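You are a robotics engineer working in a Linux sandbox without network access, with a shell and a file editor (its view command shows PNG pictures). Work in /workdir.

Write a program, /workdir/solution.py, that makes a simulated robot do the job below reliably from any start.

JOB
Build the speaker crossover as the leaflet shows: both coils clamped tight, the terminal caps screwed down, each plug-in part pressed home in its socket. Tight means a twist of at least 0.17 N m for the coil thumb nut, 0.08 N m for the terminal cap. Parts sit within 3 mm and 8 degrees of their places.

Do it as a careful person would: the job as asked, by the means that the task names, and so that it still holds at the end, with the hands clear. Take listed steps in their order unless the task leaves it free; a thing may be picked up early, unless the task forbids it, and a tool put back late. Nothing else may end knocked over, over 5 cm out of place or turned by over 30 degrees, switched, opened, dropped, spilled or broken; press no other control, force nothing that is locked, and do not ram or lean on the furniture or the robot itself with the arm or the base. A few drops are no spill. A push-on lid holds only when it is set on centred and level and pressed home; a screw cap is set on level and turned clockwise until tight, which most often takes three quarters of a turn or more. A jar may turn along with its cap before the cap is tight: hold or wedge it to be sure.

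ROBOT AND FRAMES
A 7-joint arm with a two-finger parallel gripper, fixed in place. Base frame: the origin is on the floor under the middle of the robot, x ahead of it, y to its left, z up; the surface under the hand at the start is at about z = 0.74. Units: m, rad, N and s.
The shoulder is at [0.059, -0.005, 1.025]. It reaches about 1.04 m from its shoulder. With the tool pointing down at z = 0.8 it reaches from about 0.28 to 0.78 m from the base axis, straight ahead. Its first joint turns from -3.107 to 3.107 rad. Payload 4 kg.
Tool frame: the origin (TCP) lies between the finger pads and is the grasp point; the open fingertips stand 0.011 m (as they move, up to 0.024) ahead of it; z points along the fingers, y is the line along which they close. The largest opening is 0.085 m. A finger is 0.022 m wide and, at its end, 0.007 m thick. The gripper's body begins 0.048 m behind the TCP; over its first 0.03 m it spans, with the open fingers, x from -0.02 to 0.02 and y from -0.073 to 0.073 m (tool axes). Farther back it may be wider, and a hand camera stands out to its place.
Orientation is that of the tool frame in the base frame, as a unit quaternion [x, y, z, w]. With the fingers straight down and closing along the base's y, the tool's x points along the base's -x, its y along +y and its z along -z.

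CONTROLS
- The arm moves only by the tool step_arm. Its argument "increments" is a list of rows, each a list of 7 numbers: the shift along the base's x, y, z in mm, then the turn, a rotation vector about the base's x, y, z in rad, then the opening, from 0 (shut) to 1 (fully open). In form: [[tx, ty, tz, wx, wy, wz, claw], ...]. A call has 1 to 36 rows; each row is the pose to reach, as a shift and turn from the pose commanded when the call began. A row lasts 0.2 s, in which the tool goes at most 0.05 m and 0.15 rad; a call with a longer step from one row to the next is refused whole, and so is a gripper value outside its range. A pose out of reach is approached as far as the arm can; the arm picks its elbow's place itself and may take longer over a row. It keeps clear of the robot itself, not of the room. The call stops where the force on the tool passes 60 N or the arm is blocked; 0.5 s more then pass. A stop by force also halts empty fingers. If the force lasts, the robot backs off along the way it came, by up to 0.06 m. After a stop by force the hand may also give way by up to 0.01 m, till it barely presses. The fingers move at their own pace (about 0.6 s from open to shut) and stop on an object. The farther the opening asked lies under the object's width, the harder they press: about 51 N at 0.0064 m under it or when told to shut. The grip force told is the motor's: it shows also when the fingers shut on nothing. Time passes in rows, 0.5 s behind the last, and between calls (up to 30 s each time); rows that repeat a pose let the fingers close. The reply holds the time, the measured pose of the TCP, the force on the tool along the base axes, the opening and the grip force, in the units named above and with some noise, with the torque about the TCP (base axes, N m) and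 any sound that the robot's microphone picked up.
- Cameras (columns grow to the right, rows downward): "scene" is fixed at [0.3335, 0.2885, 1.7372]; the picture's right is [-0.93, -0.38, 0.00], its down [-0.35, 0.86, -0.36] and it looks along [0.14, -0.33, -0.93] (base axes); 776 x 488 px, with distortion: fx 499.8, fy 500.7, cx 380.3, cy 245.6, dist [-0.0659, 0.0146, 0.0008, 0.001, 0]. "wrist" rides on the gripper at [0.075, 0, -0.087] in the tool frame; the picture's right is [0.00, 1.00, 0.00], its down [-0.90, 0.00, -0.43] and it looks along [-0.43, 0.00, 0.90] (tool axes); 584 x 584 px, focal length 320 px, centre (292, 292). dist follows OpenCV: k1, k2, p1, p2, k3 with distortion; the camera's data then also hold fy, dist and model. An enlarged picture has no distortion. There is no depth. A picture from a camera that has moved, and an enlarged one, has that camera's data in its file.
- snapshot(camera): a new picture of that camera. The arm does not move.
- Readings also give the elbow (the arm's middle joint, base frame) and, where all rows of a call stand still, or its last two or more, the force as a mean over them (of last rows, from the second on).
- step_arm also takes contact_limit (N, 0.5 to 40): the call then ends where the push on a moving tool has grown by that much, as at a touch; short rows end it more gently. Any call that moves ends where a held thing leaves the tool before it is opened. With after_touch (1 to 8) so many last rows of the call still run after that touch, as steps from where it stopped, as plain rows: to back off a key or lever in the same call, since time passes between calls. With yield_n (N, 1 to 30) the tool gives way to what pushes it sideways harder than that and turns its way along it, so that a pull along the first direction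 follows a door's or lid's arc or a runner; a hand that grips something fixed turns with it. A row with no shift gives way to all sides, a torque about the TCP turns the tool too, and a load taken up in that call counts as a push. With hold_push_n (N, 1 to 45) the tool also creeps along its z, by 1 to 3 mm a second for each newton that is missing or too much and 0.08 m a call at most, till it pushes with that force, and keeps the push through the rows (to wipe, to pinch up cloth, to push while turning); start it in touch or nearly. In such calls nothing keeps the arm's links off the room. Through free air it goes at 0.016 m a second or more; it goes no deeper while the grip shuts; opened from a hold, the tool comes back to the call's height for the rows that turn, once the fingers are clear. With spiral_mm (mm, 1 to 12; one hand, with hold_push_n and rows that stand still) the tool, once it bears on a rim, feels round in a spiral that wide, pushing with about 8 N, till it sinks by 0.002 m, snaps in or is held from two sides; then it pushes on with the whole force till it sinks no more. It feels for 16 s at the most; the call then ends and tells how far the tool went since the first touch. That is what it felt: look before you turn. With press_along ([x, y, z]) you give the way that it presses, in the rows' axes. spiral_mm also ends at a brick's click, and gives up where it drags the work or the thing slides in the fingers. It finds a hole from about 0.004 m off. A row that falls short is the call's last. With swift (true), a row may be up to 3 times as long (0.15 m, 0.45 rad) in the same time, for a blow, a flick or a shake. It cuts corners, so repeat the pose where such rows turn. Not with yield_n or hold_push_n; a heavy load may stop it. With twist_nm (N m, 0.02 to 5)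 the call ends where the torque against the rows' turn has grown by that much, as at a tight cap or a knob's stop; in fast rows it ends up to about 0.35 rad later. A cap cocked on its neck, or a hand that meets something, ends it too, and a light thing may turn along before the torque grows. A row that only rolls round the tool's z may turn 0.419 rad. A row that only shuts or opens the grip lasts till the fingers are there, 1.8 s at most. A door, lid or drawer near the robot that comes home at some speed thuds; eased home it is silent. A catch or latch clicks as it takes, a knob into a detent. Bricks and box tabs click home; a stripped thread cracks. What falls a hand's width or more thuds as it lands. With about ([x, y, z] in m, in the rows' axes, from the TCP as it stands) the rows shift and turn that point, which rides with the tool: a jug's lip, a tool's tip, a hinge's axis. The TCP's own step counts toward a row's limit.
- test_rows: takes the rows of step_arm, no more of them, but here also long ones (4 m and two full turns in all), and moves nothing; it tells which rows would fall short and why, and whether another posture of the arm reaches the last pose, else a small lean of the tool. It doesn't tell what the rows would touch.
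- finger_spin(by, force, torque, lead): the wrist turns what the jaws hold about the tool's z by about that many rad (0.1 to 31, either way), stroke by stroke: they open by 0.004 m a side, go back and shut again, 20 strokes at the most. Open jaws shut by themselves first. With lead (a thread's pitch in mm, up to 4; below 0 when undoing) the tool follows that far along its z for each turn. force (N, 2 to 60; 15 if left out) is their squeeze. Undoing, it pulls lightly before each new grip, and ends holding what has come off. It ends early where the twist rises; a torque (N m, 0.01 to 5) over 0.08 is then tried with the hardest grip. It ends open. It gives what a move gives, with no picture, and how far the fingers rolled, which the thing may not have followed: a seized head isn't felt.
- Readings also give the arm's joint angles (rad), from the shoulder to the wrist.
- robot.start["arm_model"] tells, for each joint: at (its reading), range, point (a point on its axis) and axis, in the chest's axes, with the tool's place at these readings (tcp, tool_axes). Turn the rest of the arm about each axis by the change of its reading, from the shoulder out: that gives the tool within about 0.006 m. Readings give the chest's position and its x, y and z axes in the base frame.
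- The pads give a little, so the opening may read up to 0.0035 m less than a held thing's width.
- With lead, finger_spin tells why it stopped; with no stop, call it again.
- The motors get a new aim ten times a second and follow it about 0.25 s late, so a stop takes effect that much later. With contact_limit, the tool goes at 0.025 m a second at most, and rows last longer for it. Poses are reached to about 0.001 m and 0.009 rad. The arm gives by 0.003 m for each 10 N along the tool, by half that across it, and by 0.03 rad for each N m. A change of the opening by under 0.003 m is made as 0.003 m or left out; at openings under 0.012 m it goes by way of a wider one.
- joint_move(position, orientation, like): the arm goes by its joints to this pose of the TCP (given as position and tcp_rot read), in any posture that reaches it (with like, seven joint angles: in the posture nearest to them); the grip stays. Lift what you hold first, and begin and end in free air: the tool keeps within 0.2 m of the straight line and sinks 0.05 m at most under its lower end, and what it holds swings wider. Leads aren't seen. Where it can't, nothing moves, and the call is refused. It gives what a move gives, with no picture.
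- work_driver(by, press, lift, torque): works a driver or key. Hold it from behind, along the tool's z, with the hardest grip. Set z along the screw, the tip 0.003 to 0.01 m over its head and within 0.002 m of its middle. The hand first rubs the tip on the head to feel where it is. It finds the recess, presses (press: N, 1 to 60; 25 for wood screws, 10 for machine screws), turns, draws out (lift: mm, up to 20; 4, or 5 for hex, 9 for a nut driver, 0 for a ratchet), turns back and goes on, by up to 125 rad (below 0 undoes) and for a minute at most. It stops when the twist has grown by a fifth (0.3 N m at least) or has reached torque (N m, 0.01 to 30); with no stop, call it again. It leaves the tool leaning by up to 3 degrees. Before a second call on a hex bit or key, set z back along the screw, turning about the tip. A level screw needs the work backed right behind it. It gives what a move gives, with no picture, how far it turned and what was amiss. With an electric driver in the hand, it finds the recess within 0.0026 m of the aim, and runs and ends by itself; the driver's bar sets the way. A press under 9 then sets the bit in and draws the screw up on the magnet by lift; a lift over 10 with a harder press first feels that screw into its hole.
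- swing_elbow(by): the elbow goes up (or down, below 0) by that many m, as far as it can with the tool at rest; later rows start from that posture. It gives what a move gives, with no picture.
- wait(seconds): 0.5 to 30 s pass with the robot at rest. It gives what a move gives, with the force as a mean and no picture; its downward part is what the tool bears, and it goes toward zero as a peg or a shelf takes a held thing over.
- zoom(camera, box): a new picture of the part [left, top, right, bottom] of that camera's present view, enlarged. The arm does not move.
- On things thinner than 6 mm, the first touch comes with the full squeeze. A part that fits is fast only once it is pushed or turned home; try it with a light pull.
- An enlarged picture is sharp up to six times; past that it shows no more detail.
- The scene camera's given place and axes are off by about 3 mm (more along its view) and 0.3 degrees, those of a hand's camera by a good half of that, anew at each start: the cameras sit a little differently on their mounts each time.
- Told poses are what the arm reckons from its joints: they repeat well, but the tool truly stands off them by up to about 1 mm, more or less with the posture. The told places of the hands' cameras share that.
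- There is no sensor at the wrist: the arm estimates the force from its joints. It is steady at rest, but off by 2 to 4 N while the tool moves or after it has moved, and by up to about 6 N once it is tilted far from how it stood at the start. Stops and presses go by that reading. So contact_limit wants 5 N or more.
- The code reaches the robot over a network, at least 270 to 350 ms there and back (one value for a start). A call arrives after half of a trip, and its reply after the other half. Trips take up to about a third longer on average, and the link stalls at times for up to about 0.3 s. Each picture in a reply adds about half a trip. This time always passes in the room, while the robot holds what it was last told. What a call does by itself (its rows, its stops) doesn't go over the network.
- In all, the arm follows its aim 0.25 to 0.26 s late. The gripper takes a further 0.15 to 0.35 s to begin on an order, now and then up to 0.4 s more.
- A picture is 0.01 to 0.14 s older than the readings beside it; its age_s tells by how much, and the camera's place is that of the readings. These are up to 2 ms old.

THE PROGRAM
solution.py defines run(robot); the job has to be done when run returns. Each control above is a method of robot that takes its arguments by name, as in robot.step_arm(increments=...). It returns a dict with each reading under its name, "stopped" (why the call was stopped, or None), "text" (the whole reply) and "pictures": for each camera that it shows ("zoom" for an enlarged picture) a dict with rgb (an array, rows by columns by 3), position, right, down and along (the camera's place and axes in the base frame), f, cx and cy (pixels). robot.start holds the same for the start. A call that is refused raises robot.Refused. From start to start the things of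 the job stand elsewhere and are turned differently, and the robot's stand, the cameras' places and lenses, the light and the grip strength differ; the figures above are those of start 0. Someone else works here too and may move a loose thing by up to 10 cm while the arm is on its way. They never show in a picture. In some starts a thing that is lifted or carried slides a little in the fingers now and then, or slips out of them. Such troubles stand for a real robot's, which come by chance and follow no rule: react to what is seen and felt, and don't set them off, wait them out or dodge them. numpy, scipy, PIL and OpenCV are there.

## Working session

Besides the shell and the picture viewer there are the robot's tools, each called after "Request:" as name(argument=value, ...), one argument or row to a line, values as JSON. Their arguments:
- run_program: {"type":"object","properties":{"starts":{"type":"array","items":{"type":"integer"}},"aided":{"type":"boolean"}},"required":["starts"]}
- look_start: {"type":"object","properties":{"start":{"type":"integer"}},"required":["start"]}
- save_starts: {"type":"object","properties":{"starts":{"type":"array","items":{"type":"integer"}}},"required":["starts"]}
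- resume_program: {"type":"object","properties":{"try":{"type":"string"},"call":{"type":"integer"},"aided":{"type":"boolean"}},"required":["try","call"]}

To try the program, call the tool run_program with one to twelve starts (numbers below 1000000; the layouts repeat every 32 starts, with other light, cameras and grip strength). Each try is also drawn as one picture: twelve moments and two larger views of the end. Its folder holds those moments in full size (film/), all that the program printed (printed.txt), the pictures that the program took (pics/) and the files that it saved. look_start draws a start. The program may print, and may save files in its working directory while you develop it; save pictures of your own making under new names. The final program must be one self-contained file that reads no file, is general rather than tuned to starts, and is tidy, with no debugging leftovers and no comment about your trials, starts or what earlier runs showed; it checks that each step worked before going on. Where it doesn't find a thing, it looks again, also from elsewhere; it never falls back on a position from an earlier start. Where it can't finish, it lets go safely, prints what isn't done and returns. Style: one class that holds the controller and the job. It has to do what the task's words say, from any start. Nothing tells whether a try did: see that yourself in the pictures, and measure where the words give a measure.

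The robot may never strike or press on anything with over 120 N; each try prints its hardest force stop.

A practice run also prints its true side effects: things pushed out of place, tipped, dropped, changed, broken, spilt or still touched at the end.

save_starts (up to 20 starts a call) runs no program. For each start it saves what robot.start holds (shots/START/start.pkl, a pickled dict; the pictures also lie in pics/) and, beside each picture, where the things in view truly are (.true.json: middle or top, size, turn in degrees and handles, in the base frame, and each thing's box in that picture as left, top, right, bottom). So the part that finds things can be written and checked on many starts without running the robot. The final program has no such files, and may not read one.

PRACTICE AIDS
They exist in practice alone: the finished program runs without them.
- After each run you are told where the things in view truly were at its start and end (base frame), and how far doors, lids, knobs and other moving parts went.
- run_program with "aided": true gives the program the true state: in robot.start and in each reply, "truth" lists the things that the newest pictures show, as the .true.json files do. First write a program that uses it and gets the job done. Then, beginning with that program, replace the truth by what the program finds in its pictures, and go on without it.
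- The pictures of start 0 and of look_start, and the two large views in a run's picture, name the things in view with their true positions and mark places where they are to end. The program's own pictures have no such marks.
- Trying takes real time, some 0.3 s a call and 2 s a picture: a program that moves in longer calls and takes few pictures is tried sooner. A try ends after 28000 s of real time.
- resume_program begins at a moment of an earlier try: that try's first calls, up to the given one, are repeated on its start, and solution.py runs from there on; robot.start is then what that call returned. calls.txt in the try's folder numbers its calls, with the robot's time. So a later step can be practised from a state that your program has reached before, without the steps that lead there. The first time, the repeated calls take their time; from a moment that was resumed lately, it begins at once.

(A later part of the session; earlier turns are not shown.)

```bash
cd /workdir && cat src/c_plan.py src/d_arm.py
```

```text
# ---------------------------------------------------------------- room for the hand

Solid = namedtuple('Solid', 'pose half rounding')
MOST_LEAN = 61


def block(rectangle, top):
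    left, right, front, back = rectangle
    return Solid(shift((left + right) / 2, (front + back) / 2, top - 100), ((right - left) / 2, (back - front) / 2, 100), 0)


def pillar(x, y, radius, top):
    return Solid(shift(x, y, top - 100), (radius, radius, 100), radius)


# The cloth to the left of the mat; the leads and the amplifier to its right.
SURROUNDINGS = [block((-900, -420, -300, 400), 45), block((420, 900, -300, 400), 10), block((395, 900, 235, 700), 150)]


def body_of(spec, part, margin=0.0):
    half = np.array(spec.size) / 2 + margin
    return Solid(part, half, half[0] * spec.round)


def pins_of(spec, part):
    return Solid(part @ shift(z=-(spec.size[2] + PIN_LENGTH) / 2), (spec.pitch / 2 + 1, 1, PIN_LENGTH / 2), 0)


def seat_of(spec):
    """The part's pose in its place."""
    return shift(*spec.place) @ shift(z=spec.size[2] / 2)


@cache
def fixtures():
    """The table, the mat, the foam strips and the board with its studs, posts and sockets."""
    solids = [block((-900, 900, -900, 900), 0), block(MAT, MAT_TOP), block(BOARD, BOARD_TOP)]
    solids += [block(strip, FOAM_TOP) for strip in FOAMS]
    solids += [pillar(*place, 3, top) for place, top in (STUD_TOPS | POST_TOPS).items()]
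    solids += [pillar(*place, 8.5, POST_SEAT) for place in POST_TOPS]
    for spec in KIT:
        if spec.pitch:
            (x, y, _), (half_x, half_y, _) = spec.place, np.array(spec.size) / 2 + 1
            solids.append(block((x - half_x, x + half_x, y - half_y, y + half_y), SOCKET_TOP))
    return solids


def distance(solid, points):
    """How far the points lie outside the solid; below 0 inside it."""
    local = np.abs(carry(inv(solid.pose), points)) - solid.half
    x, y, z = local[..., 0] + solid.rounding, local[..., 1] + solid.rounding, local[..., 2]
    side = np.hypot(np.maximum(x, 0), np.maximum(y, 0)) + np.minimum(np.maximum(x, y), 0) - solid.rounding
    return np.hypot(np.maximum(side, 0), np.maximum(z, 0)) + np.minimum(np.maximum(side, z), 0)


def finger_tip(width):
    """How far the fingertips stand ahead of the TCP at this opening."""
    return np.sqrt(57.1 ** 2 - (width / 2 - 4.9) ** 2) - 32.5


@cache
def hand_points(width):
    """Balls (x, y, z, radius) in the tool frame that outline the hand; the bulky pieces have a margin."""
    tip, pad = finger_tip(width), width / 2
    half = [(x, pad + y, tip, 0) for x in (-11, -5.5, 0, 5.5, 11) for y in (0, 7)]
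    half += [(x, pad + y, tip - z, 0) for x in (-11, 11) for y in (0, 7) for z in (6, 13, 22, 36)]
    half += [(x, pad + 13, tip - z, 0) for x in (-7.5, 0, 7.5) for z in (6, 14, 24)]
    half += [(x, pad + y, tip - z, 2) for x in (-10, 10) for y, z in ((17, 36), (27, 42), (35, 48))]
    half += [ball for x in (-15, 15) for ball in np.linspace((x, pad + 8, tip - 42, 4), (x, 13, -76, 4), 6)[:3]]
    half += [(x, y, -48, 2) for x in (-20, 20) for y in (0, 25, 50, min(pad + 40, 73))]
    half += [(87, 13, -83, 3), (101, 13, -108, 3), (65, 13, -92, 3), (-53, 14, -82, 2), (-53, 14, -122, 2),
             (-36, 14, -82, 2), (85, 48, -145, 4), (85, 48, -170, 4), (85, 0, -158, 8), (35, 48, -158, 8)]
    axis = [(0, 0, -z, radius) for z, radius in ((115, 42), (150, 50), (200, 52), (255, 55), (310, 62))]
    return np.array(half + [(x, -y, z, radius) for x, y, z, radius in half] + axis, float)


def clearance(tools, width, solids):
    """For each tool pose, the least gap between the hand and the solids, up to 30."""
    tools, balls = np.asarray(tools), hand_points(width)
    points = np.einsum('nij,pj->npi', tools[:, :3, :3], balls[:, :3]) + tools[:, None, :3, 3]
    middles = points.mean(0)
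    margins = np.linalg.norm(points - middles, axis=2).max(0) + balls[:, 3] + 30
    gaps = np.full(len(tools), 30.0)
    for solid in solids:
        near = distance(solid, middles) < margins
        if near.any():
            gaps = np.minimum(gaps, (distance(solid, points[:, near]) - balls[near, 3]).min(1))
    return gaps


def arm_strain(tool, shoulder):
    """How awkward a pose is for the arm with its elbow up: 0 is easy, over 1 is out of reach."""
    upper_arm, forearm, hand = 420.8, 314.3, 309.5
    span = tool[:3, 3] - hand * tool[:3, 2] - shoulder
    length = np.linalg.norm(span)
    stretch = max((length - 660) / 58, (300 - length) / 50, 0)
    if stretch > 1:
        return stretch
    ahead = span / length
    up = np.array([0, 0, 1]) - ahead * ahead[2]
    along = (upper_arm ** 2 - forearm ** 2 + length ** 2) / (2 * length)
    elbow = ahead * along + up / np.linalg.norm(up) * np.sqrt(upper_arm ** 2 - along ** 2)
    bend = np.degrees(np.arccos(np.clip((span - elbow) @ tool[:3, 2] / forearm, -1, 1)))
    return max(stretch, (bend - 98) / 15)


def between(start, goal, stride, extra_turn=0):
    """Poses in small steps up to the goal; the yaw goes the short way round, plus the extra turn."""
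    (lean, yaw), (last_lean, last_yaw) = lean_and_yaw(start), lean_and_yaw(goal)
    swing, way = wrap(last_yaw - yaw) + extra_turn, goal[:3, 3] - start[:3, 3]
    angle = np.hypot(np.radians(swing), np.linalg.norm(last_lean - lean))
    angle += 0.3 * min(abs(np.radians(swing)), np.linalg.norm(last_lean - lean))
    count = int(max(np.linalg.norm(way) / stride, angle / 0.14)) + 1
    return [tool_pose(start[:3, 3] + way * share, yaw + swing * share, lean + (last_lean - lean) * share)
            for share in np.arange(1, count + 1) / count]


def lean_of(tool):
    return np.degrees(np.arccos(np.clip(-tool[2, 2], -1, 1)))


def backed_off(tool, length):
    """The tool drawn back upwards, in the plane between its pads."""
    way = np.array([0, 0, 1]) - tool[:3, 1] * tool[2, 1]
    return shift(*way * length / np.linalg.norm(way)) @ tool


# ---------------------------------------------------------------- ways to hold a part

# tools: poses of the tool in the part's frame, all turned alike; costs: how slight or lopsided each hold is.
Holds = namedtuple('Holds', 'tools costs width pitch')


@lru_cache(2)
def holds_of(spec):
    length, thickness, height = spec.size
    sides = [(range(0, 360, 15), length, 0)] if spec.round else [((90, 270), length, thickness), ((0, 180), thickness, length)]
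    tips, rim, found = np.mgrid[-14:15:2, 0:1, -8:17].reshape(3, -1).T + (0, 0, 0.5), 2.5 if spec.round else 1.5, []
    for yaws, width, breadth in sides:
        face = np.mgrid[-0.47:0.47:17j, 0:1, -0.47:0.47:17j].reshape(3, -1).T * (breadth, 0, height)
        for pitch in range(-180, 180, 5):
            turned = turn('y', pitch) @ DOWN
            points = face @ turned[:3, :3]
            covered = (np.abs(points[:, 0] - tips[:, :1]) < 11 - rim) & (points[:, 2] < tips[:, 2:] - rim)
            extent = covered.mean(1) * height if spec.round else np.sqrt(covered.mean(1) * height * breadth)
            middles = covered @ points / np.maximum(covered.sum(1, keepdims=True), 1)
            costs = ramp(-extent, -11, -3) + np.linalg.norm(middles, axis=1) / 30 + np.abs(middles - tips)[:, 0] / 20
            usable = (extent > 3.4) & (tips[:, 2] - (hull(spec)[0] @ turned[:3, 2]).min() < 34)
            tools = np.repeat(turned[None], usable.sum(), 0)
            tools[:, :3, 3] = carry(turned, tips[usable] - (0, 0, finger_tip(width)))
            found += [Holds(turn('z', yaw) @ tools, costs[usable], width, pitch) for yaw in yaws]
    return found


def pinches_of(spec, part):
    """Rough grips from all sides, by whatever faces, corners or pins stand out: (tool pose, width, cost)."""
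    points = carry(part, np.vstack(hull(spec)))
    lowest = max(points[:, 2].min(), ground(*part[:2, 3]))
    for yaw, pitch, aside in product(range(0, 360, 10), (0, 15, -15, 30, -30), (0, 3, -3, 6, -6)):
        tips = shift(*part[:2, 3], lowest + 1.5 + 11 * abs(np.sin(np.radians(pitch))))
        tips = tips @ turn('z', yaw) @ shift(x=aside) @ turn('y', pitch) @ DOWN
        x, y, z = carry(inv(tips), points).T
        x, y = (values[(np.abs(x) < 11.5) & (z < 0)] for values in (x, y))
        if len(y) > 5:
            low, high = y.min(), y.max()
            first, second = x[y < low + 1.2].mean(), x[y > high - 1.2].mean()
            tool = tips @ shift(y=(low + high) / 2, z=-finger_tip(high - low))
            yield tool, round(high - low), abs(first - second) / 6 + abs(first + second) / 30 + abs(pitch) / 40


@cache
def rests_of(spec):
    """The ways a part can be set down: which of its directions then points down, and a cost for what is left to do."""
    around = [np.array([np.sin(angle), np.cos(angle), 0]) for angle in np.radians(np.arange(0, 360, 5 if spec.round else 180))]
    up = np.array([0, 0, 1.0])
    if spec.pitch:
        return [(down, 0.8 * down[0] ** 2) for down in around] + [(up, 6)]
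    return [(-up, 0), (up, 0 if spec.kind == 'disc' else 12)] + [(down, 6) for down in around]


def best_rest(spec, tool):
    """For a tool pose in the part's frame: the cost of the best way to set the part down, and its direction down."""
    downs, costs = map(np.array, zip(*rests_of(spec)))
    leans = np.arccos(np.clip(downs @ tool[:3, 2], -1, 1))
    costs = costs + leans ** 2 + 2 * np.abs(downs @ tool[:3, 1]) + 100 * (leans > np.radians(MOST_LEAN))
    return costs.min(), downs[costs.argmin()]


def resting(spec, down):
    """The part's pose on the mat's level with this direction down, over the origin."""
    rotation, _ = Rotation.align_vectors([(0, 0, -1)], [down])
    depth = np.hypot(*down[:2]) * spec.size[1] / 2 + abs(down[2]) * spec.size[2] / 2
    return pose((0, 0, MAT_TOP + depth), rotation.as_rotvec())


def seats_of(spec):
    """All poses in which the part sits right in its place."""
    return seat_of(spec) @ spins('z', (0, 180) if spec.pitch else range(0, 360, 30))


class Trouble(Exception):
    """A step did not work out."""


class Crossover:
    """The controller and the job."""

    def __init__(self, robot):
        self.robot = robot
        self.reading = robot.start
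        self.width = 85.0
        self.lag = np.eye(4)  # the commanded pose in the frame of the measured one
        self.frame = np.eye(4)
        self.camera = inv(self.hand) @ camera_pose(robot.start['pictures']['wrist'])
        self.camera_error = np.eye(4)
        self.leaflet = Solid(shift(0, 160, 0) @ turn('x', -15) @ shift(0, 50, 135), (280, 50, 135), 0)
        self.white = None
        self.loose = {}  # the poses of the parts that lie about, by spec
        self.mounted = []
        self.carried = None  # the spec of the part last taken up
        self.held = None  # its pose in the tool frame, while it is held
        self.surveys = 0
        self.attempt = 0  # at the present part
        self.misses = 0  # at its place
        self.snapped = False  # whether it was heard to snap home
        self.doubted = []  # (spec, point) where a closer look showed no such part
        self.barred = []  # tool poses that did not work out

    # ------------------------------------------------------------ moving

    @property
    def hand(self):
        """The measured pose of the tool."""
        rotvec = Rotation.from_quat(self.reading['tcp_rot']).as_rotvec()
        return inv(self.frame) @ pose(np.array(self.reading['position']) * 1000, rotvec)

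    @property
    def aim(self):
        """The commanded pose of the tool, from which rows count."""
        return self.hand @ self.lag

    @property
    def shoulder(self):
        return carry(inv(self.frame), (60, 0, 1025))

    def solids(self, without=None):
        """All that the hand has to keep clear of."""
        loose = [(spec, part) for spec, part in self.loose.items() if spec != without]
        return (fixtures() + SURROUNDINGS + [self.leaflet] + [body_of(spec, part, 1.5) for spec, part in loose]
                + [pins_of(spec, part) for spec, part in loose if spec.pitch]
                + [body_of(spec, seat_of(spec)) for spec in self.mounted if spec != without])

    def rows(self, path):
        """The rows that lead through the poses of the path."""
        axes, start, rows, last = self.frame[:3, :3], self.aim, [], np.zeros(3)
        for tool in path:
            rotvec = rotvec_of(tool @ inv(start))
            other_way = rotvec * (1 - 2 * np.pi / max(np.linalg.norm(rotvec), 1e-9))
            last = min(rotvec, other_way, key=lambda option: np.linalg.norm(option - last))
            rows.append([*map(float, axes @ (tool - start)[:3, 3]), *map(float, axes @ last), self.width / 85])
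        return rows

    def command(self, control, **arguments):
        """Uses a control that leaves the arm at rest where it ends."""
        self.reading, self.lag = control(**arguments), np.eye(4)
        self.snapped |= 'snap' in str(self.reading.get('heard'))
        return self.reading['stopped']

    def follow(self, path, **options):
        """Runs a path of small steps; tells why it ended early, if it did."""
        while path:
            rows = self.rows(path[:36])
            count = next((index for index, row in enumerate(rows) if np.linalg.norm(row[3:6]) > 3), len(rows))
            if self.command(self.robot.step_arm, increments=rows[:count], **options):
                return self.reading['stopped']
            lag, path = inv(self.hand) @ path[count - 1], path[count:]
            if np.linalg.norm(lag[:3, 3]) > 15 or np.linalg.norm(rotvec_of(lag)) > 0.1:
                return 'out of reach'
            self.lag = lag
        return None

    def glide(self, path):
        """Runs a path through free air and lets the arm settle, so that its reading tells the commanded pose."""
        stopped = self.follow(path + path[-1:] * 3)
        gap = max(np.linalg.norm(self.lag[:3, 3]), 150 * np.linalg.norm(rotvec_of(self.lag)))
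        kept = 0.5 / max(gap, 1)
        self.lag = pose(kept * self.lag[:3, 3], kept * rotvec_of(self.lag))
        return stopped

    def move(self, goal, stride=40):
        return self.glide(between(self.aim, goal, stride))

    def in_reach(self, path):
        picks = np.unique(np.linspace(0, len(path) - 1, 36).round().astype(int))
        rows = self.rows(path)
        try:
            return 'would fall short' not in self.robot.test_rows(increments=[rows[index] for index in picks])
        except self.robot.Refused:
            return False

    def wrist_roll(self, tool):
        """The last joint's angle in this pose, roughly, in degrees; its stops lie near 180 either way."""
        return wrap(lean_and_yaw(tool)[1] - bearing(tool[:3, 3] - 309.5 * tool[:3, 2] - self.shoulder) - 180)

    def routes(self, goal, level):
        """Paths to the goal by way of a safe level, the likeliest first."""
        start = self.aim
        joints = np.degrees(self.reading['joint angles'])
        roll = joints[6] - joints[4] * np.cos(np.radians(joints[5]))
        roll += wrap(self.wrist_roll(start) - roll)
        rolled = roll + wrap(lean_and_yaw(goal)[1] - lean_and_yaw(start)[1])
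        rolled += wrap(self.wrist_roll(goal) - rolled)
        extra_turns = sorted((0, -360, 360), key=lambda extra: abs(rolled + extra) + 0.07 * abs(extra))[:2]
        first, last = (placed(tool, (*tool[:2, 3], max(tool[2, 3], level))) for tool in (start, goal))
        middle = np.array([*(self.shoulder[:2] + (0, 480)), level + 40])
        # A lean to one side decides which way round the wrist swings where it is stretched out.
        for (early, late), extra in product(((0, 0), (0.4, 0), (-0.4, 0), (0, 0.4), (0, -0.4)), extra_turns):
            up, over = (placed(pose(rotvec=(0, sway / 2, 0)) @ tool, tool[:3, 3]) for tool, sway in ((first, early), (last, late)))
            if early == late:
                yield between(start, up, 40) + between(up, over, 45, extra) + between(over, goal, 30)
            before, after = (tool_pose(middle, lean_and_yaw(tool)[1], (0, sway, 0)) for tool, sway in ((start, early), (goal, late)))
            yield (between(start, up, 40) + between(up, before, 45) + between(before, after, 45, extra)
                   + between(after, over, 45) + between(over, goal, 30))

    def travel(self, goal, then=()):
        """Goes to a pose in free air, on a route from whose end the poses `then` are in reach too."""
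        onward = [step for before, after in zip([goal, *then], then) for step in between(before, after, 40)]
        level = 105 if self.held is None else 130 if self.carried.pitch else 118
        for fresh_posture in (False, True):
            if fresh_posture:
                self.unwind(goal)
            for path in self.routes(goal, level):
                gaps = clearance([self.hand] + path, self.width, [self.leaflet])
                if gaps.min() > min(gaps[0], gaps[-1], 12) - 2 and self.in_reach(path + onward):
                    if stopped := self.glide(path):
                        raise Trouble(stopped)
                    return
        self.barred.append(goal)
        raise Trouble('no route for the arm')

    def unwind(self, goal):
        """Takes the plain posture, high over the table, with the wrist rolled for this goal."""
        self.move(shift(z=max(170 - self.hand[2, 3], 0)) @ self.aim)
        for roll, height in product((np.clip(self.wrist_roll(goal), -140, 140), 0), (220, 340)):
            tool = self.frame @ tool_pose((*(self.shoulder[:2] + (0, 450)), height), roll + 270)
            like = [np.radians(bearing(self.frame[:3, 1])), 0.3, 0, 1.6, 0, 1.25, np.radians(roll)]
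            with suppress(self.robot.Refused):
                self.command(self.robot.joint_move, position=(tool[:3, 3] / 1000).tolist(), like=[*map(float, like)],
                             orientation=Rotation.from_matrix(tool[:3, :3]).as_quat().tolist())
                return

    def effort(self, tool):
        """A cost for choosing between poses: awkwardness, lean, the turn that it takes to get there, past failures."""
        strain, roll = arm_strain(tool, self.shoulder), self.wrist_roll(tool)
        if strain > 0.9:
            return np.inf
        failures = sum(np.linalg.norm((tool - other)[:3, 3]) < 60 and np.linalg.norm((tool - other)[:3, :3]) < 0.45
                       for other in self.barred)
        return (strain + np.radians(lean_of(tool)) + abs(roll - self.wrist_roll(self.hand)) / 200
                + 0.5 * ramp(abs(roll), 150, 180) + 2 * failures)

    def easiest(self, tools, width, room, without=None, costs=0):
        """The index of the easiest of these poses among those that leave the hand so much room."""
        costs = np.array([self.effort(tool) for tool in tools]) + costs
        order = np.argsort(costs)[:np.isfinite(costs).sum()]
        for first in range(0, len(order), 40):
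            some = order[first:first + 40]
            roomy = clearance(np.array(tools)[some], width, self.solids(without)) > room
            if roomy.any():
                return some[roomy.argmax()]
        raise Trouble('no room for the hand')

    def set_fingers(self, width):
        self.width = float(np.clip(width, 0, 85))
        self.follow([self.aim])

    def feel_way(self, goal, force, slowly=0):
        """Goes towards the goal until something is touched, the last stretch of this length very slowly."""
        start = self.aim
        way = (goal - start)[:3, 3]
        near = shift(*-way * min(slowly / np.linalg.norm(way), 1)) @ goal
        stopped = self.follow(between(start, near, 4) + between(near, goal, 1), contact_limit=force)
        if stopped:
            self.lag = inv(self.hand) @ placed(goal, start[:3, 3] + way * ((self.hand - start)[:3, 3] @ way) / (way @ way))
        return stopped

    def press(self, lowest):
        """Aims ever lower, which the arm's give turns into a growing push, until a part snaps home, the push is
        at its limit or the hand is down at the lowest level. Then eases off, and tells how hard it pushed."""
        for _ in range(10):
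            low = shift(z=-3) @ self.aim
            stopped = self.command(self.robot.step_arm, increments=self.rows(between(self.aim, low, 0.8)))
            push = self.reading['wrist_force'][2]
            if not stopped:
                self.lag = inv(self.hand) @ low
            if stopped or self.snapped or push > MOST_PUSH or self.hand[2, 3] < lowest:
                break
        self.move(placed(self.aim, self.hand[:3, 3] - (0, 0, 0.5)), stride=3)
        return push

    def back_off(self, length):
        self.move(backed_off(self.aim, length), stride=15)

    # ------------------------------------------------------------ looking

    def view_of(self, picture):
        return make_view(picture, inv(self.frame) @ camera_pose(picture) @ self.camera_error)

    def crop(self, tool, point, radius):
        """The square of the hand camera's picture that holds a ball round the point, or None if it is behind."""
        lens = self.robot.start['pictures']['wrist']
        x, y, depth = carry(inv(tool @ self.camera), point)
        if depth < 30:
            return None
        column, row = lens['cx'] + lens['f'] * x / depth, lens['cy'] + lens['f'] * y / depth
        half = max(lens['f'] * radius * np.linalg.norm((x, y, depth)) / depth ** 2, 48)
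        return np.array([column - half, row - half, column + half, row + half])

    def is_hidden(self, spec, tool):
        """Whether other things keep the hand camera in this pose from seeing the part's place."""
        sight = np.linspace(spec.place, carry(tool, self.camera[:3, 3]), 30)[3:]
        return any(distance(body_of(other, seat_of(other)), sight).min() < 1 for other in self.mounted)

    def take_picture(self, point, radius):
        box = np.clip(self.crop(self.hand, point, radius), 0, 584).round().astype(int)
        return self.robot.zoom(camera='wrist', box=box.tolist())['pictures']['zoom']

    def look(self, point, radius, offset, rolls=None):
        """A picture of the ball round the point, taken from about that offset, with no finger in the way."""
        point = np.asarray(point, float)
        outward = np.append((point - self.shoulder)[:2], 0)
        outward /= np.linalg.norm(outward)
        yaws = [bearing(outward) + 180 + roll for roll in rolls or range(-165, 166, 30)]
        yaws += [] if rolls else [lean_and_yaw(self.hand)[1]]
        tools, costs = [], []
        for back in (0, -40, 40, 80, 120, 170, 220):
            for lean in np.radians([0, 12, 24, 36, -12]):
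                for yaw in yaws:
                    tool = tool_pose((0, 0, 0), yaw, lean * np.cross(outward, (0, 0, 1)))
                    tool[:3, 3] = point + offset - back * outward - carry(tool, self.camera[:3, 3])
                    box = self.crop(tool, point, radius)
                    if box is not None:
                        tools.append(tool)
                        costs.append(abs(back) / 50 + max(-box[:2].min(), box[2] - 584, box[3] - 345, 0) / 15)
        self.width = 85.0
        self.travel(tools[self.easiest(tools, self.width, 12, costs=costs)])
        return self.take_picture(point, radius)

    def locate_board(self):
        """Finds the job frame with both cameras, moving the arm aside if it hides too much."""
        pictures, home = list(self.robot.start['pictures'].values()), self.hand
        for angle in (40, -40, 0, None):
            score, frame = find_mat([make_view(picture, camera_pose(picture)) for picture in pictures])
            if score > 0.4:
                self.frame = frame
                return
            if angle is not None:
                self.move(turn('z', angle - bearing(home[:3, 3])) @ home)
                pictures += [self.robot.snapshot(camera=name)['pictures'][name] for name in ('scene', 'wrist')]
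        raise Trouble('the board was not found')

    def calibrate(self, known):
        """Fits the board's pose and the hand camera's true mount to the free sockets' bores, seen from several sides.
        Once they are known, one look tells whether the board has been shifted."""
        rough, mount, seen = self.frame, self.camera_error, []
        bores = np.vstack([bores_of(spec) for spec in KIT if spec.pitch and spec not in self.mounted])
        spread = (5, 5, 0.05, 1, *[0.01] * 6) if known else (30, 30, 0.7, 5, 2, 2, 2, 1.2, 1.2, 1.2)

        def residuals(values):
            self.frame = rough @ pose(values[:3], (0, 0, values[3] / 100))
            self.camera_error = mount @ pose(values[4:7], values[7:] / 300)
            errors = [values / spread * 0.4]
            for picture, points, pixels in seen:
                view = self.view_of(picture)
                scale = np.linalg.norm(points - view.eye, axis=1, keepdims=True) / picture['f']
                errors.append(((project(view, points) - pixels) * scale).ravel())
            return np.concatenate(errors)

        values = np.zeros(10)
        sign = -1 if self.wrist_roll(self.hand) > 0 else 1
        for count, roll in enumerate((-150, -60, 30, 120, 150, -20, -110, 75)):
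            middle = bores.mean(0) + (np.ptp(bores[:, 0]) * 0.3 * (-1) ** count * (count > 0), 0, 0)
            height = 230 if count == 0 else 160
            picture = self.look(middle, 0.47 * height, (0, 0, height), None if known and not count else [sign * roll])
            points, pixels = find_bores(self.view_of(picture), bores, 12 if known or seen else 30)
            if len(points):
                seen.append((picture, points, pixels))
                if known and len(seen) == 1 and np.median(np.hypot(*residuals(values)[10:].reshape(-1, 2).T)) < 0.8:
                    return
                values = least_squares(residuals, values, loss='soft_l1', f_scale=0.3).x
                if np.median(np.abs(residuals(values)[10:])) < 0.4 and len(seen) >= 4:
                    return
        self.frame = rough
        if not known:
            raise Trouble('the sockets were not found')
```

```bash
cd /workdir && cat src/e_job.py
```

```text
    # ------------------------------------------------------------ finding the parts

    def unmounted(self):
        return [spec for spec in KIT if spec not in self.mounted]

    def survey(self):
        """Looks the whole table over for the parts that are not yet mounted, each time from other places."""
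        aside = np.array([(0, 0), (45, 35), (-45, -25), (40, -35), (-40, 40)][self.surveys % 5])
        self.surveys += 1
        views = []
        for row, y in enumerate((-180, -20, 140)):
            for x in (-300, -100, 100, 300)[::(-1) ** row]:
                with suppress(Trouble):
                    views.append(self.view_of(self.look((*((x, y) + aside), 10), 140, (0, -20, 310))))
        if len(views) < 6:
            raise Trouble('the table cannot be looked over')
        if self.white is None:
            self.white = find_white(views)
            score, edge = find_leaflet(views, self.white)
            if score > 0.4:
                self.leaflet = Solid(edge @ turn('x', -33) @ shift(0, 47, 150), (215, 50, 153), 0)
        taken = fixtures() + [body_of(spec, seat_of(spec), 3) for spec in self.mounted]

        def trust(spec, point):
            if distance(self.leaflet, point) < 0 or point[2] > 25 and min(distance(solid, point) for solid in taken) < 3:
                return 0
            doubts = sum(other.size == spec.size and np.linalg.norm(point - place) < 15 for other, place in self.doubted)
            return 0.5 ** (doubts + (abs(point[0]) > 390))

        self.loose = find_parts(views, self.unmounted(), self.white, trust)

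    def inspect(self, spec):
        """Looks closely at a loose part from two sides, makes sure that it is this part, and gives its pose."""
        middle, axis = self.loose[spec][:3, 3], self.loose[spec][:3, 2]
        heading = bearing(axis) + 90 * spec.round if abs(axis[2]) < 0.8 else 0
        side = carry(turn('z', heading + 55 * self.attempt), (60, 0, 0))
        views = [self.view_of(self.look(middle, 0.6 * max(spec.size) + 18, sign * side + (0, -15, 165))) for sign in (1, -1)]
        part = fit_loose(spec, middle, views, self.white)
        scores = judge(spec, part, views, self.white)
        rivals = [rival for rival in kinds_of(self.unmounted()) if rival.size != spec.size and filling(rival, part, views, self.white) > 0.3]
        rival_scores = [judge(rival, fit_loose(rival, part[:3, 3], views, self.white), views, self.white).mean() for rival in rivals]
        if scores.min() < 0.17 or max(rival_scores, default=0) > 1.15 * scores.mean():
            self.doubted.append((spec, middle))
            del self.loose[spec]
            raise Trouble('it is not where it was seen')
        self.loose[spec] = part
        return part

    # ------------------------------------------------------------ taking and setting down

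    def choose_grip(self, spec, part, detour):
        """The best grip on a loose part: (tool pose, opening, width held, whether it can be mounted from it).
        Other grips serve to set the part down in a better way; `detour` is what that costs."""
        solids, flat = self.solids(without=spec), laid_flat(spec, part) is not None
        options = []
        for holds in holds_of(spec):
            sample_hold = holds.tools[holds.costs.argmin()]
            tool = part @ sample_hold
            if lean_of(tool) > MOST_LEAN or abs(tool[2, 1]) > 0.6:
                continue
            cost = self.effort(tool) + 2 * abs(tool[2, 1])
            rest_cost, down = best_rest(spec, sample_hold)
            options.append((cost + rest_cost + detour, holds, resting(spec, down), False))
            if flat and holds.width == spec.size[0] and holds.pitch in ((-30, -35, -40) if spec.pitch else (0,)):
                for seat in seats_of(spec)[::1 if spec.pitch else 3]:
                    poor_sight = spec.pitch and 2 * self.is_hidden(spec, seat @ sample_hold) - spec.round * (holds.pitch + 30) / 15
                    options.append((cost + self.effort(seat @ sample_hold) + poor_sight, holds, seat, True))

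        def tightness(tools, widths, around, least):
            gaps = np.min([clearance(tools, width, around) for width in widths], 0)
            return np.where(gaps < least, np.inf, 0.5 * ramp(-gaps, -3.5, -1) + 3 * np.maximum(1 - gaps, 0))

        best_cost, best = 50, None
        for cost, holds, end, direct in sorted(options, key=lambda option: option[0]):
            if cost > best_cost:
                break
            around = solids if direct else [block((-900, 900, -900, 900), MAT_TOP - 4)]
            costs = cost + holds.costs + tightness(end @ holds.tools, (holds.width, holds.width + RELEASE), around, 1)
            if direct and spec.kind in TORQUES:
                costs = costs + np.hypot(*holds.tools[:, :2, 3].T) / 4
            hopeful = np.flatnonzero(costs < best_cost)
            for play, extra in ((14, 0), (6, 0.4)) if len(hopeful) else ():
                tools = part @ holds.tools[hopeful]
                totals = costs[hopeful] + extra + tightness(tools, (holds.width, holds.width + play), solids, -0.7 * (not direct) + direct)
                if totals.min() < best_cost:
                    best_cost, best = totals.min(), (tools[totals.argmin()], holds.width + play, holds.width, direct)
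        if best_cost > detour + 4.5:
            for tool, width, cost in pinches_of(spec, part):
                cost += detour + 3 + self.effort(tool) + best_rest(spec, inv(part) @ tool)[0]
                if cost < best_cost and (cost := cost + tightness([tool], (width, width + 6), solids, -0.7)[0]) < best_cost:
                    best_cost, best = cost, (tool, width + 6, width, False)
        if best is None:
            raise Trouble('the fingers cannot get at it')
        return best

    def pick(self, spec, detour):
        """Takes the part up; tells whether it can be mounted as it is held."""
        part = self.inspect(spec)
        tool, self.width, width, direct = self.choose_grip(spec, part, detour)
        self.travel(backed_off(tool, 32), then=[tool])
        if not self.feel_way(tool, 10):
            self.move(tool)
        if np.linalg.norm((self.hand - tool)[:3, 3]) > 2.5:
            self.barred.append(tool)
            raise Trouble('the fingers met something')
        hand = placed(tool, self.hand[:3, 3])
        self.set_fingers(width - SQUEEZE)
        if not -3 < self.reading['width'] * 1000 - width < 2.5:
            self.barred.append(tool)
            self.set_fingers(width + 12)
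            del self.loose[spec]
            raise Trouble('the fingers missed it')
        self.carried, self.held, self.snapped = spec, inv(hand) @ part, False
        self.held[1, 3] = 0
        del self.loose[spec]
        self.back_off(35)
        self.check_grip()
        return direct

    def is_holding(self):
        return self.held is not None and self.reading['width'] * 1000 > self.width + SQUEEZE - 5

    def check_grip(self):
        if not self.is_holding():
            raise Trouble('it slipped out of the fingers')

    def look_at_held(self):
        """Sees how the part sits in the fingers now, and gives the view. A tilt too slight to be sure of counts as none."""
        self.check_grip()
        spec, expected = self.carried, self.hand @ self.held
        view = self.view_of(self.take_picture(carry(expected, 0.4 * foot_of(spec)), 0.6 * max(spec.size) + 16))
        part = fit_held(spec, expected, self.hand, view, self.white)
        tilt = np.cross(part[:3, 2], expected[:3, 2])
        if np.linalg.norm(tilt) < np.radians(4):
            part = placed(pose(rotvec=tilt) @ part, part[:3, 3])
        if spec.round and spec.pitch:
            part = part @ turn('z', find_cross(spec, part, view))
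        self.held = inv(self.hand) @ part
        return view

    def release(self, play):
        self.set_fingers(self.reading['width'] * 1000 + play)
        self.held = None

    def set_down(self):
        """Lays the held part on a free spot of the mat, turned so that it is easy to take for mounting."""
        spec, solids = self.carried, self.solids()
        rest = resting(spec, best_rest(spec, inv(self.held))[1])
        if (lean := lean_of(rest @ inv(self.held))) > MOST_LEAN:
            rest = placed(pose(rotvec=lean_and_yaw(rest @ inv(self.held))[0] * (55 / lean - 1)) @ rest, rest[:3, 3])
        rest[2, 3] -= min(clearance([rest @ inv(self.held)], self.width + SQUEEZE, solids[:2])[0] + 4, 0)
        spots = np.mgrid[-290:291:36, -180:81:26, 0:1].reshape(3, -1).T
        room = np.min([distance(solid, spots + (0, 0, MAT_TOP + 5)) for solid in solids[2:]], 0) - max(spec.size) / 2
        parts, costs = [], []
        for spot, gap in zip(spots[room > 18], room[room > 18]):
            for part in shift(*spot) @ spins('z', range(0, 360, 30)) @ rest:
                cost = np.linalg.norm(spot[:2] - self.hand[:2, 3]) / 600 + ramp(-gap, -45, -18)
                cost += 3 * arm_strain(tool_pose(spot + (0, 30, 40), 0), self.shoulder)
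                if abs(part[2, 2]) < 0.5:
                    again = tool_pose(part[:3, 3] + (0, 0, 14), bearing(part[:3, 2]), np.cross((0, 0, 0.96), part[:3, 2]))
                    cost += min(self.effort(again), 9) + 5 * (clearance([again], 45, solids[2:])[0] < 8)
                parts.append(part)
                costs.append(cost)
        tools = [part @ inv(self.held) for part in parts]
        index = self.easiest([shift(z=8) @ tool for tool in tools], self.width + SQUEEZE + 13, 0, costs=costs)
        self.travel(shift(z=20) @ tools[index], then=[tools[index]])
        self.check_grip()
        self.feel_way(shift(z=-3) @ tools[index], 6, slowly=9)
        self.release(12)
        self.loose[spec] = parts[index]
        self.back_off(35)

    # ------------------------------------------------------------ mounting

    def over(self, seat, height):
        """The tool pose that has the held part so high over its seat."""
        return shift(z=height) @ seat @ inv(self.held)

    def offset_from(self, seat):
        """Where the held part's foot is, from where it is to be."""
        return carry(self.hand @ self.held, foot_of(self.carried)) - carry(seat, foot_of(self.carried))

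    def hover(self, seat, height):
        """Brings the held part exactly so high over its seat."""
        if stopped := self.move(self.over(seat, height + 4), stride=8) or self.move(self.over(seat, height), stride=1):
            raise Trouble(stopped)

    def thread_on(self, seat, entry):
        """Lowers the held part over its stud or post as far as it goes freely; tells whether it got there."""
        self.hover(seat, entry + 2)
        self.feel_way(self.over(seat, entry - 3), 8, slowly=9)
        if self.offset_from(seat)[2] > entry - 1.5:
            self.command(self.robot.step_arm, increments=self.rows([self.aim] * 5), hold_push_n=10, spiral_mm=4)
            seat = shift(*self.offset_from(seat)[:2]) @ seat
        enough = entry - 2.2 if self.carried.kind in TORQUES else 2.5
        for force in (8, 11, 14):
            self.feel_way(self.over(seat, -1.5), force, slowly=12)
            if self.offset_from(seat)[2] < enough:
                return True
        return False

    def set_pins(self, seat, height):
        """Lowers the held part's pins with a light push, aiming at this height over the seat; tells where they stay."""
        self.hover(seat, PIN_LENGTH + 2)
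        if stopped := self.follow(between(self.aim, self.over(seat, height), 0.7)):
            raise Trouble(stopped)
        return self.offset_from(seat)[2]

    def plug_in(self, seat):
        """Pushes the held part into its socket, if its pins sink deeper there than on the socket's top beside
        the funnels. Tells whether they went in."""
        on_top = self.set_pins(shift(y=-4.2) @ seat, 4)
        self.follow(between(self.aim, shift(z=8) @ self.aim, 3))
        if self.set_pins(seat, 1.5) > on_top - 0.6:
            return False
        return self.press(self.over(seat, 0)[2, 3]) > 18 or self.snapped

    def mount(self, spec):
        """Sets the held part onto its stud or post, or its pins into their socket, and keeps hold of it."""
        entry = PIN_LENGTH if spec.pitch else (STUD_TOPS | POST_TOPS)[spec.place[:2]] - spec.place[2]
        width, seats = self.width + SQUEEZE + RELEASE, seats_of(spec)
        seat = seats[self.easiest(seats @ inv(self.held), width, 0.5)]
        self.travel(self.over(seat, entry + 12), then=[self.over(seat, 0)])
        for _ in range(3):
            view = self.look_at_held()
            tool = self.over(seat, 0)
            if clearance([tool], width, self.solids())[0] < -0.5 or lean_of(tool) > (50 if spec.pitch else 4):
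                raise Trouble('it has slid in the fingers')
            if spec.pitch:
                # The picture tells nothing along its line of sight, so after a miss the aim goes nearer or farther.
                onward = carry(turn('z', bearing(spec.place - view.eye)), ((0, 1.5, -1.5)[self.misses % 3], 0, 0))
                across = 0 if self.is_hidden(spec, self.hand) else find_socket(spec, view, self.white)
                went_on = self.plug_in(shift(*onward + across) @ seat)
            else:
                went_on = self.thread_on(seat, entry)
            self.check_grip()
            self.misses = 0 if went_on else self.misses + 1
            if went_on:
                self.mounted.append(spec)
                return
            self.move(shift(z=entry + 12 - self.offset_from(seat)[2]) @ self.aim, stride=4)
        raise Trouble('it does not go on')

    def feel_top(self, spec):
        """Touches the part in its place with the shut fingers; tells how far it stands higher than it should."""
        beside = 16 if spec.place[:2] in STUD_TOPS else 0
        top = np.add(spec.place, (0, 0, spec.size[2] + finger_tip(0)))
        tools = [tool_pose(top, yaw) @ shift(x=beside) for yaw in range(0, 360, 30)]
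        tool = tools[self.easiest([shift(z=2) @ tool for tool in tools], 0, 1)]
        self.width = 0.0
        self.travel(shift(z=16) @ tool, then=[tool])
        self.feel_way(shift(z=-5) @ tool, 7, slowly=16)
        return (self.hand - tool)[2, 3]

    def screw_down(self, spec):
        """Turns the nut or cap between the fingers until it is tight; tells whether it got so."""
        if np.linalg.norm(self.hand[:2, 3] - spec.place[:2]) > 1.8 and self.held is not None:
            self.release(8)
            self.move(placed(self.aim, (*spec.place[:2], self.hand[2, 3])))
        self.held = None
        for _ in range(4):
            stopped = self.command(self.robot.finger_spin, by=20, force=20, torque=TORQUES[spec.kind], lead=1)
            self.width = self.reading['width'] * 1000
            if stopped:
                return 'torque asked for' in stopped
        return False

    def fasten(self, spec):
        """Screws or presses the mounted part home, and feels that it sits at its height."""
        fast = spec.kind in ('coil', 'disc')
        if self.held is not None:
            if spec.kind in TORQUES:
                fast = self.screw_down(spec)
            else:
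                self.release(RELEASE)
            self.back_off(45)
        for last in (False, False, True):
            proud = self.feel_top(spec)
            if fast and -3 < proud < 1.3:
                return self.back_off(20)
            if last or not -3 < proud < (6.5 if spec.pitch else 12):
                break
            if spec.pitch:
                lowest = self.hand[2, 3] - proud - 3
                self.snapped &= proud < 1.3
                self.follow(between(self.aim, shift(z=-9) @ self.aim, 1))
                self.press(lowest)
                fast = True
            self.back_off(25)
            if spec.kind in TORQUES:
                self.width = spec.size[0] + 10.0
                height = spec.size[2] + proud - 7.5 + finger_tip(spec.size[0])
                tool = placed(self.aim, np.add(spec.place, (0, 0, height)))
                self.move(shift(z=20) @ tool, stride=8)
                self.feel_way(tool, 10)
                fast = self.screw_down(spec)
                self.back_off(25)
        if proud < -3 or spec.pitch:
            self.mounted.remove(spec)
            if proud > -3:
                self.loose[spec] = shift(z=proud) @ seat_of(spec)
        raise Trouble('it is not in its place' if proud < -3 else f'it stands {proud:.1f} mm too high')

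    # ------------------------------------------------------------ the job

    def put_aside(self, spec):
        self.pick(spec, 0)
        self.set_down()

    def bring(self, spec):
        """Fetches the part and mounts it; one that lies awkwardly is first set down in a better way."""
        if spec not in self.loose:
            self.survey()
        if spec not in self.loose:
            raise Trouble('it was not found')
        for other, part in list(self.loose.items()):
            hemming = self.attempt > 2 and np.linalg.norm((part - self.loose[spec])[:3, 3]) < 30 + max(spec.size) / 2
            if other != spec and (inside(BOARD, *part[:2, 3]) or hemming):
                self.put_aside(other)
        self.calibrate(known=True)
        for detour in (4, 8, 12, 12, 12):
            if self.pick(spec, detour):
                return self.mount(spec)
            self.set_down()
        raise Trouble('it cannot be turned the right way')

    def free_hand(self):
        """After trouble: gets the hand clear and empty. A part lost over its place may well have dropped into it."""
        if self.held is not None and not self.is_holding() and np.linalg.norm(self.offset_from(seat_of(self.carried))[:2]) < 6:
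            self.mounted.append(self.carried)
            self.held = None
        self.back_off(max(100 - self.hand[2, 3], 5))
        if self.is_holding():
            self.look_at_held()
            self.set_down()
        self.held = None

    def install(self, spec):
        for self.attempt in range(14):
            try:
                if self.attempt:
                    self.free_hand()
                if spec not in self.mounted:
                    self.bring(spec)
                self.fasten(spec)
                return True
            except (Trouble, self.robot.Refused) as trouble:
                print(f'{spec.name}: {trouble}')
        return False

    def build(self):
        left = list(KIT)
        try:
            self.locate_board()
            self.calibrate(known=False)
            while left and self.install(left[0]):
                left.pop(0)
            self.free_hand()
        except (Trouble, self.robot.Refused) as trouble:
            print(trouble)
        self.width = 85.0
        self.back_off(max(200 - self.hand[2, 3], 5))
        print('Not done: ' + ', '.join(spec.name for spec in left) if left else 'The crossover is built.')


def run(robot):
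    Crossover(robot).build()
```

```bash
cd /workdir && for r in runs/032_*; do echo "== $r"; cat $r/printed.txt | head -20; grep -E "!!|MISSED|found|calibrated" $r/log.txt | cut -c1-330; done
```

```text
== runs/032_start48
  20.1   calibrated 12 [1.0 1.3 -0.8] -0.71
  84.5   found 0[-263 99] 1[-171 56] 2[-297 -112] 3[-8 -237] 4[11 -167] 5[-243 -190] 6[-150 -73] 7[90 -125] 10[206 -219] 11[356 23] 12[203 75] 13[150 125] 14[198 -25] 9[348 -48] 8[258 -33] missing []
 243.3 !! bass capacitor it is not where it was seen
== runs/032_start72
  19.9   calibrated 12 [2.3 -3.1 1.3] -0.32
  67.4   found 0[-196 69] 1[-265 129] 2[-332 48] 3[-281 -92] 4[-139 -202] 5[-224 -99] 6[-27 -176] 7[-101 -246] 10[47 -197] 11[144 -117] 12[294 100] 13[229 78] 14[306 66] 9[97 -203] 8[104 -150] missing []
== runs/032_start74
  18.7   calibrated 12 [0.2 -3.0 0.0] 0.26
  66.1   found 0[-291 123] 1[72 126] 2[-255 -166] 3[-259 -25] 4[-108 -129] 5[-156 -216] 6[-109 -204] 7[-225 -214] 10[68 -162] 11[-36 -218] 12[260 51] 13[299 71] 14[6 132] 9[327 -186] 8[-84 -164] missing []
 224.6 !! bass capacitor it is not where it was seen
== runs/032_start77
  20.4   calibrated 12 [3.1 -3.1 -0.0] 0.10
  69.8   found 0[-203 98] 1[-186 -18] 2[-354 71] 3[-212 -172] 4[68 -178] 5[-91 -176] 6[-371 -62] 7[-389 203] 11[194 -105] 12[215 124] 13[184 64] 14[261 67] 9[287 -209] 8[107 -140] missing ['relay']
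  69.8 !! MISSED black terminal cap [-159.8 -203.7 18.0]
  69.8 !! MISSED relay [161.8 -181.3 15.0]
== runs/032_start78
  20.4   calibrated 12 [5.2 12.0 -1.0] -0.04
  66.8   found 0[-287 121] 1[-213 61] 2[-264 -192] 3[-118 -169] 4[-258 -97] 5[-332 -119] 6[65 -147] 7[-388 -244] 10[145 -163] 11[265 -188] 12[267 -20] 13[205 57] 14[338 207] 9[253 -103] 8[365 -152] missing []
  66.8 !! MISSED black terminal cap [4.9 -239.8 10.0]
  94.7 !! large coil it is not where it was seen
== runs/032_start82
  19.9   calibrated 12 [-1.6 2.4 -0.5] -0.59
  67.2   found 0[-277 127] 1[-4 123] 2[-216 -213] 3[-158 -115] 4[-247 -147] 5[-299 -90] 6[79 -254] 7[381 -161] 10[39 -201] 11[211 -187] 12[206 89] 13[150 70] 14[307 -22] 9[141 -143] 8[45 -130] missing []
== runs/032_start84
  20.2   calibrated 12 [-0.1 3.4 -0.0] -0.02
  67.0   found 0[-273 111] 1[-116 114] 2[-317 -193] 3[48 -151] 4[-371 -61] 5[-71 -150] 6[99 -243] 7[223 -106] 11[-74 -193] 12[296 70] 13[244 48] 14[229 -22] 9[179 -33] 8[172 -236] missing ['relay']
  67.0 !! MISSED relay [132.7 -185.1 15.0]
== runs/032_start85
  20.0   calibrated 12 [-1.3 2.4 -0.0] -0.54
  68.8   found 0[-265 16] 1[-188 82] 2[-296 -222] 3[-205 -175] 4[-131 -158] 5[-188 -95] 6[-129 -241] 7[145 -196] 10[204 -232] 11[109 -113] 12[156 -17] 13[106 174] 14[-132 161] 9[180 -183] 8[313 58] missing []
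```

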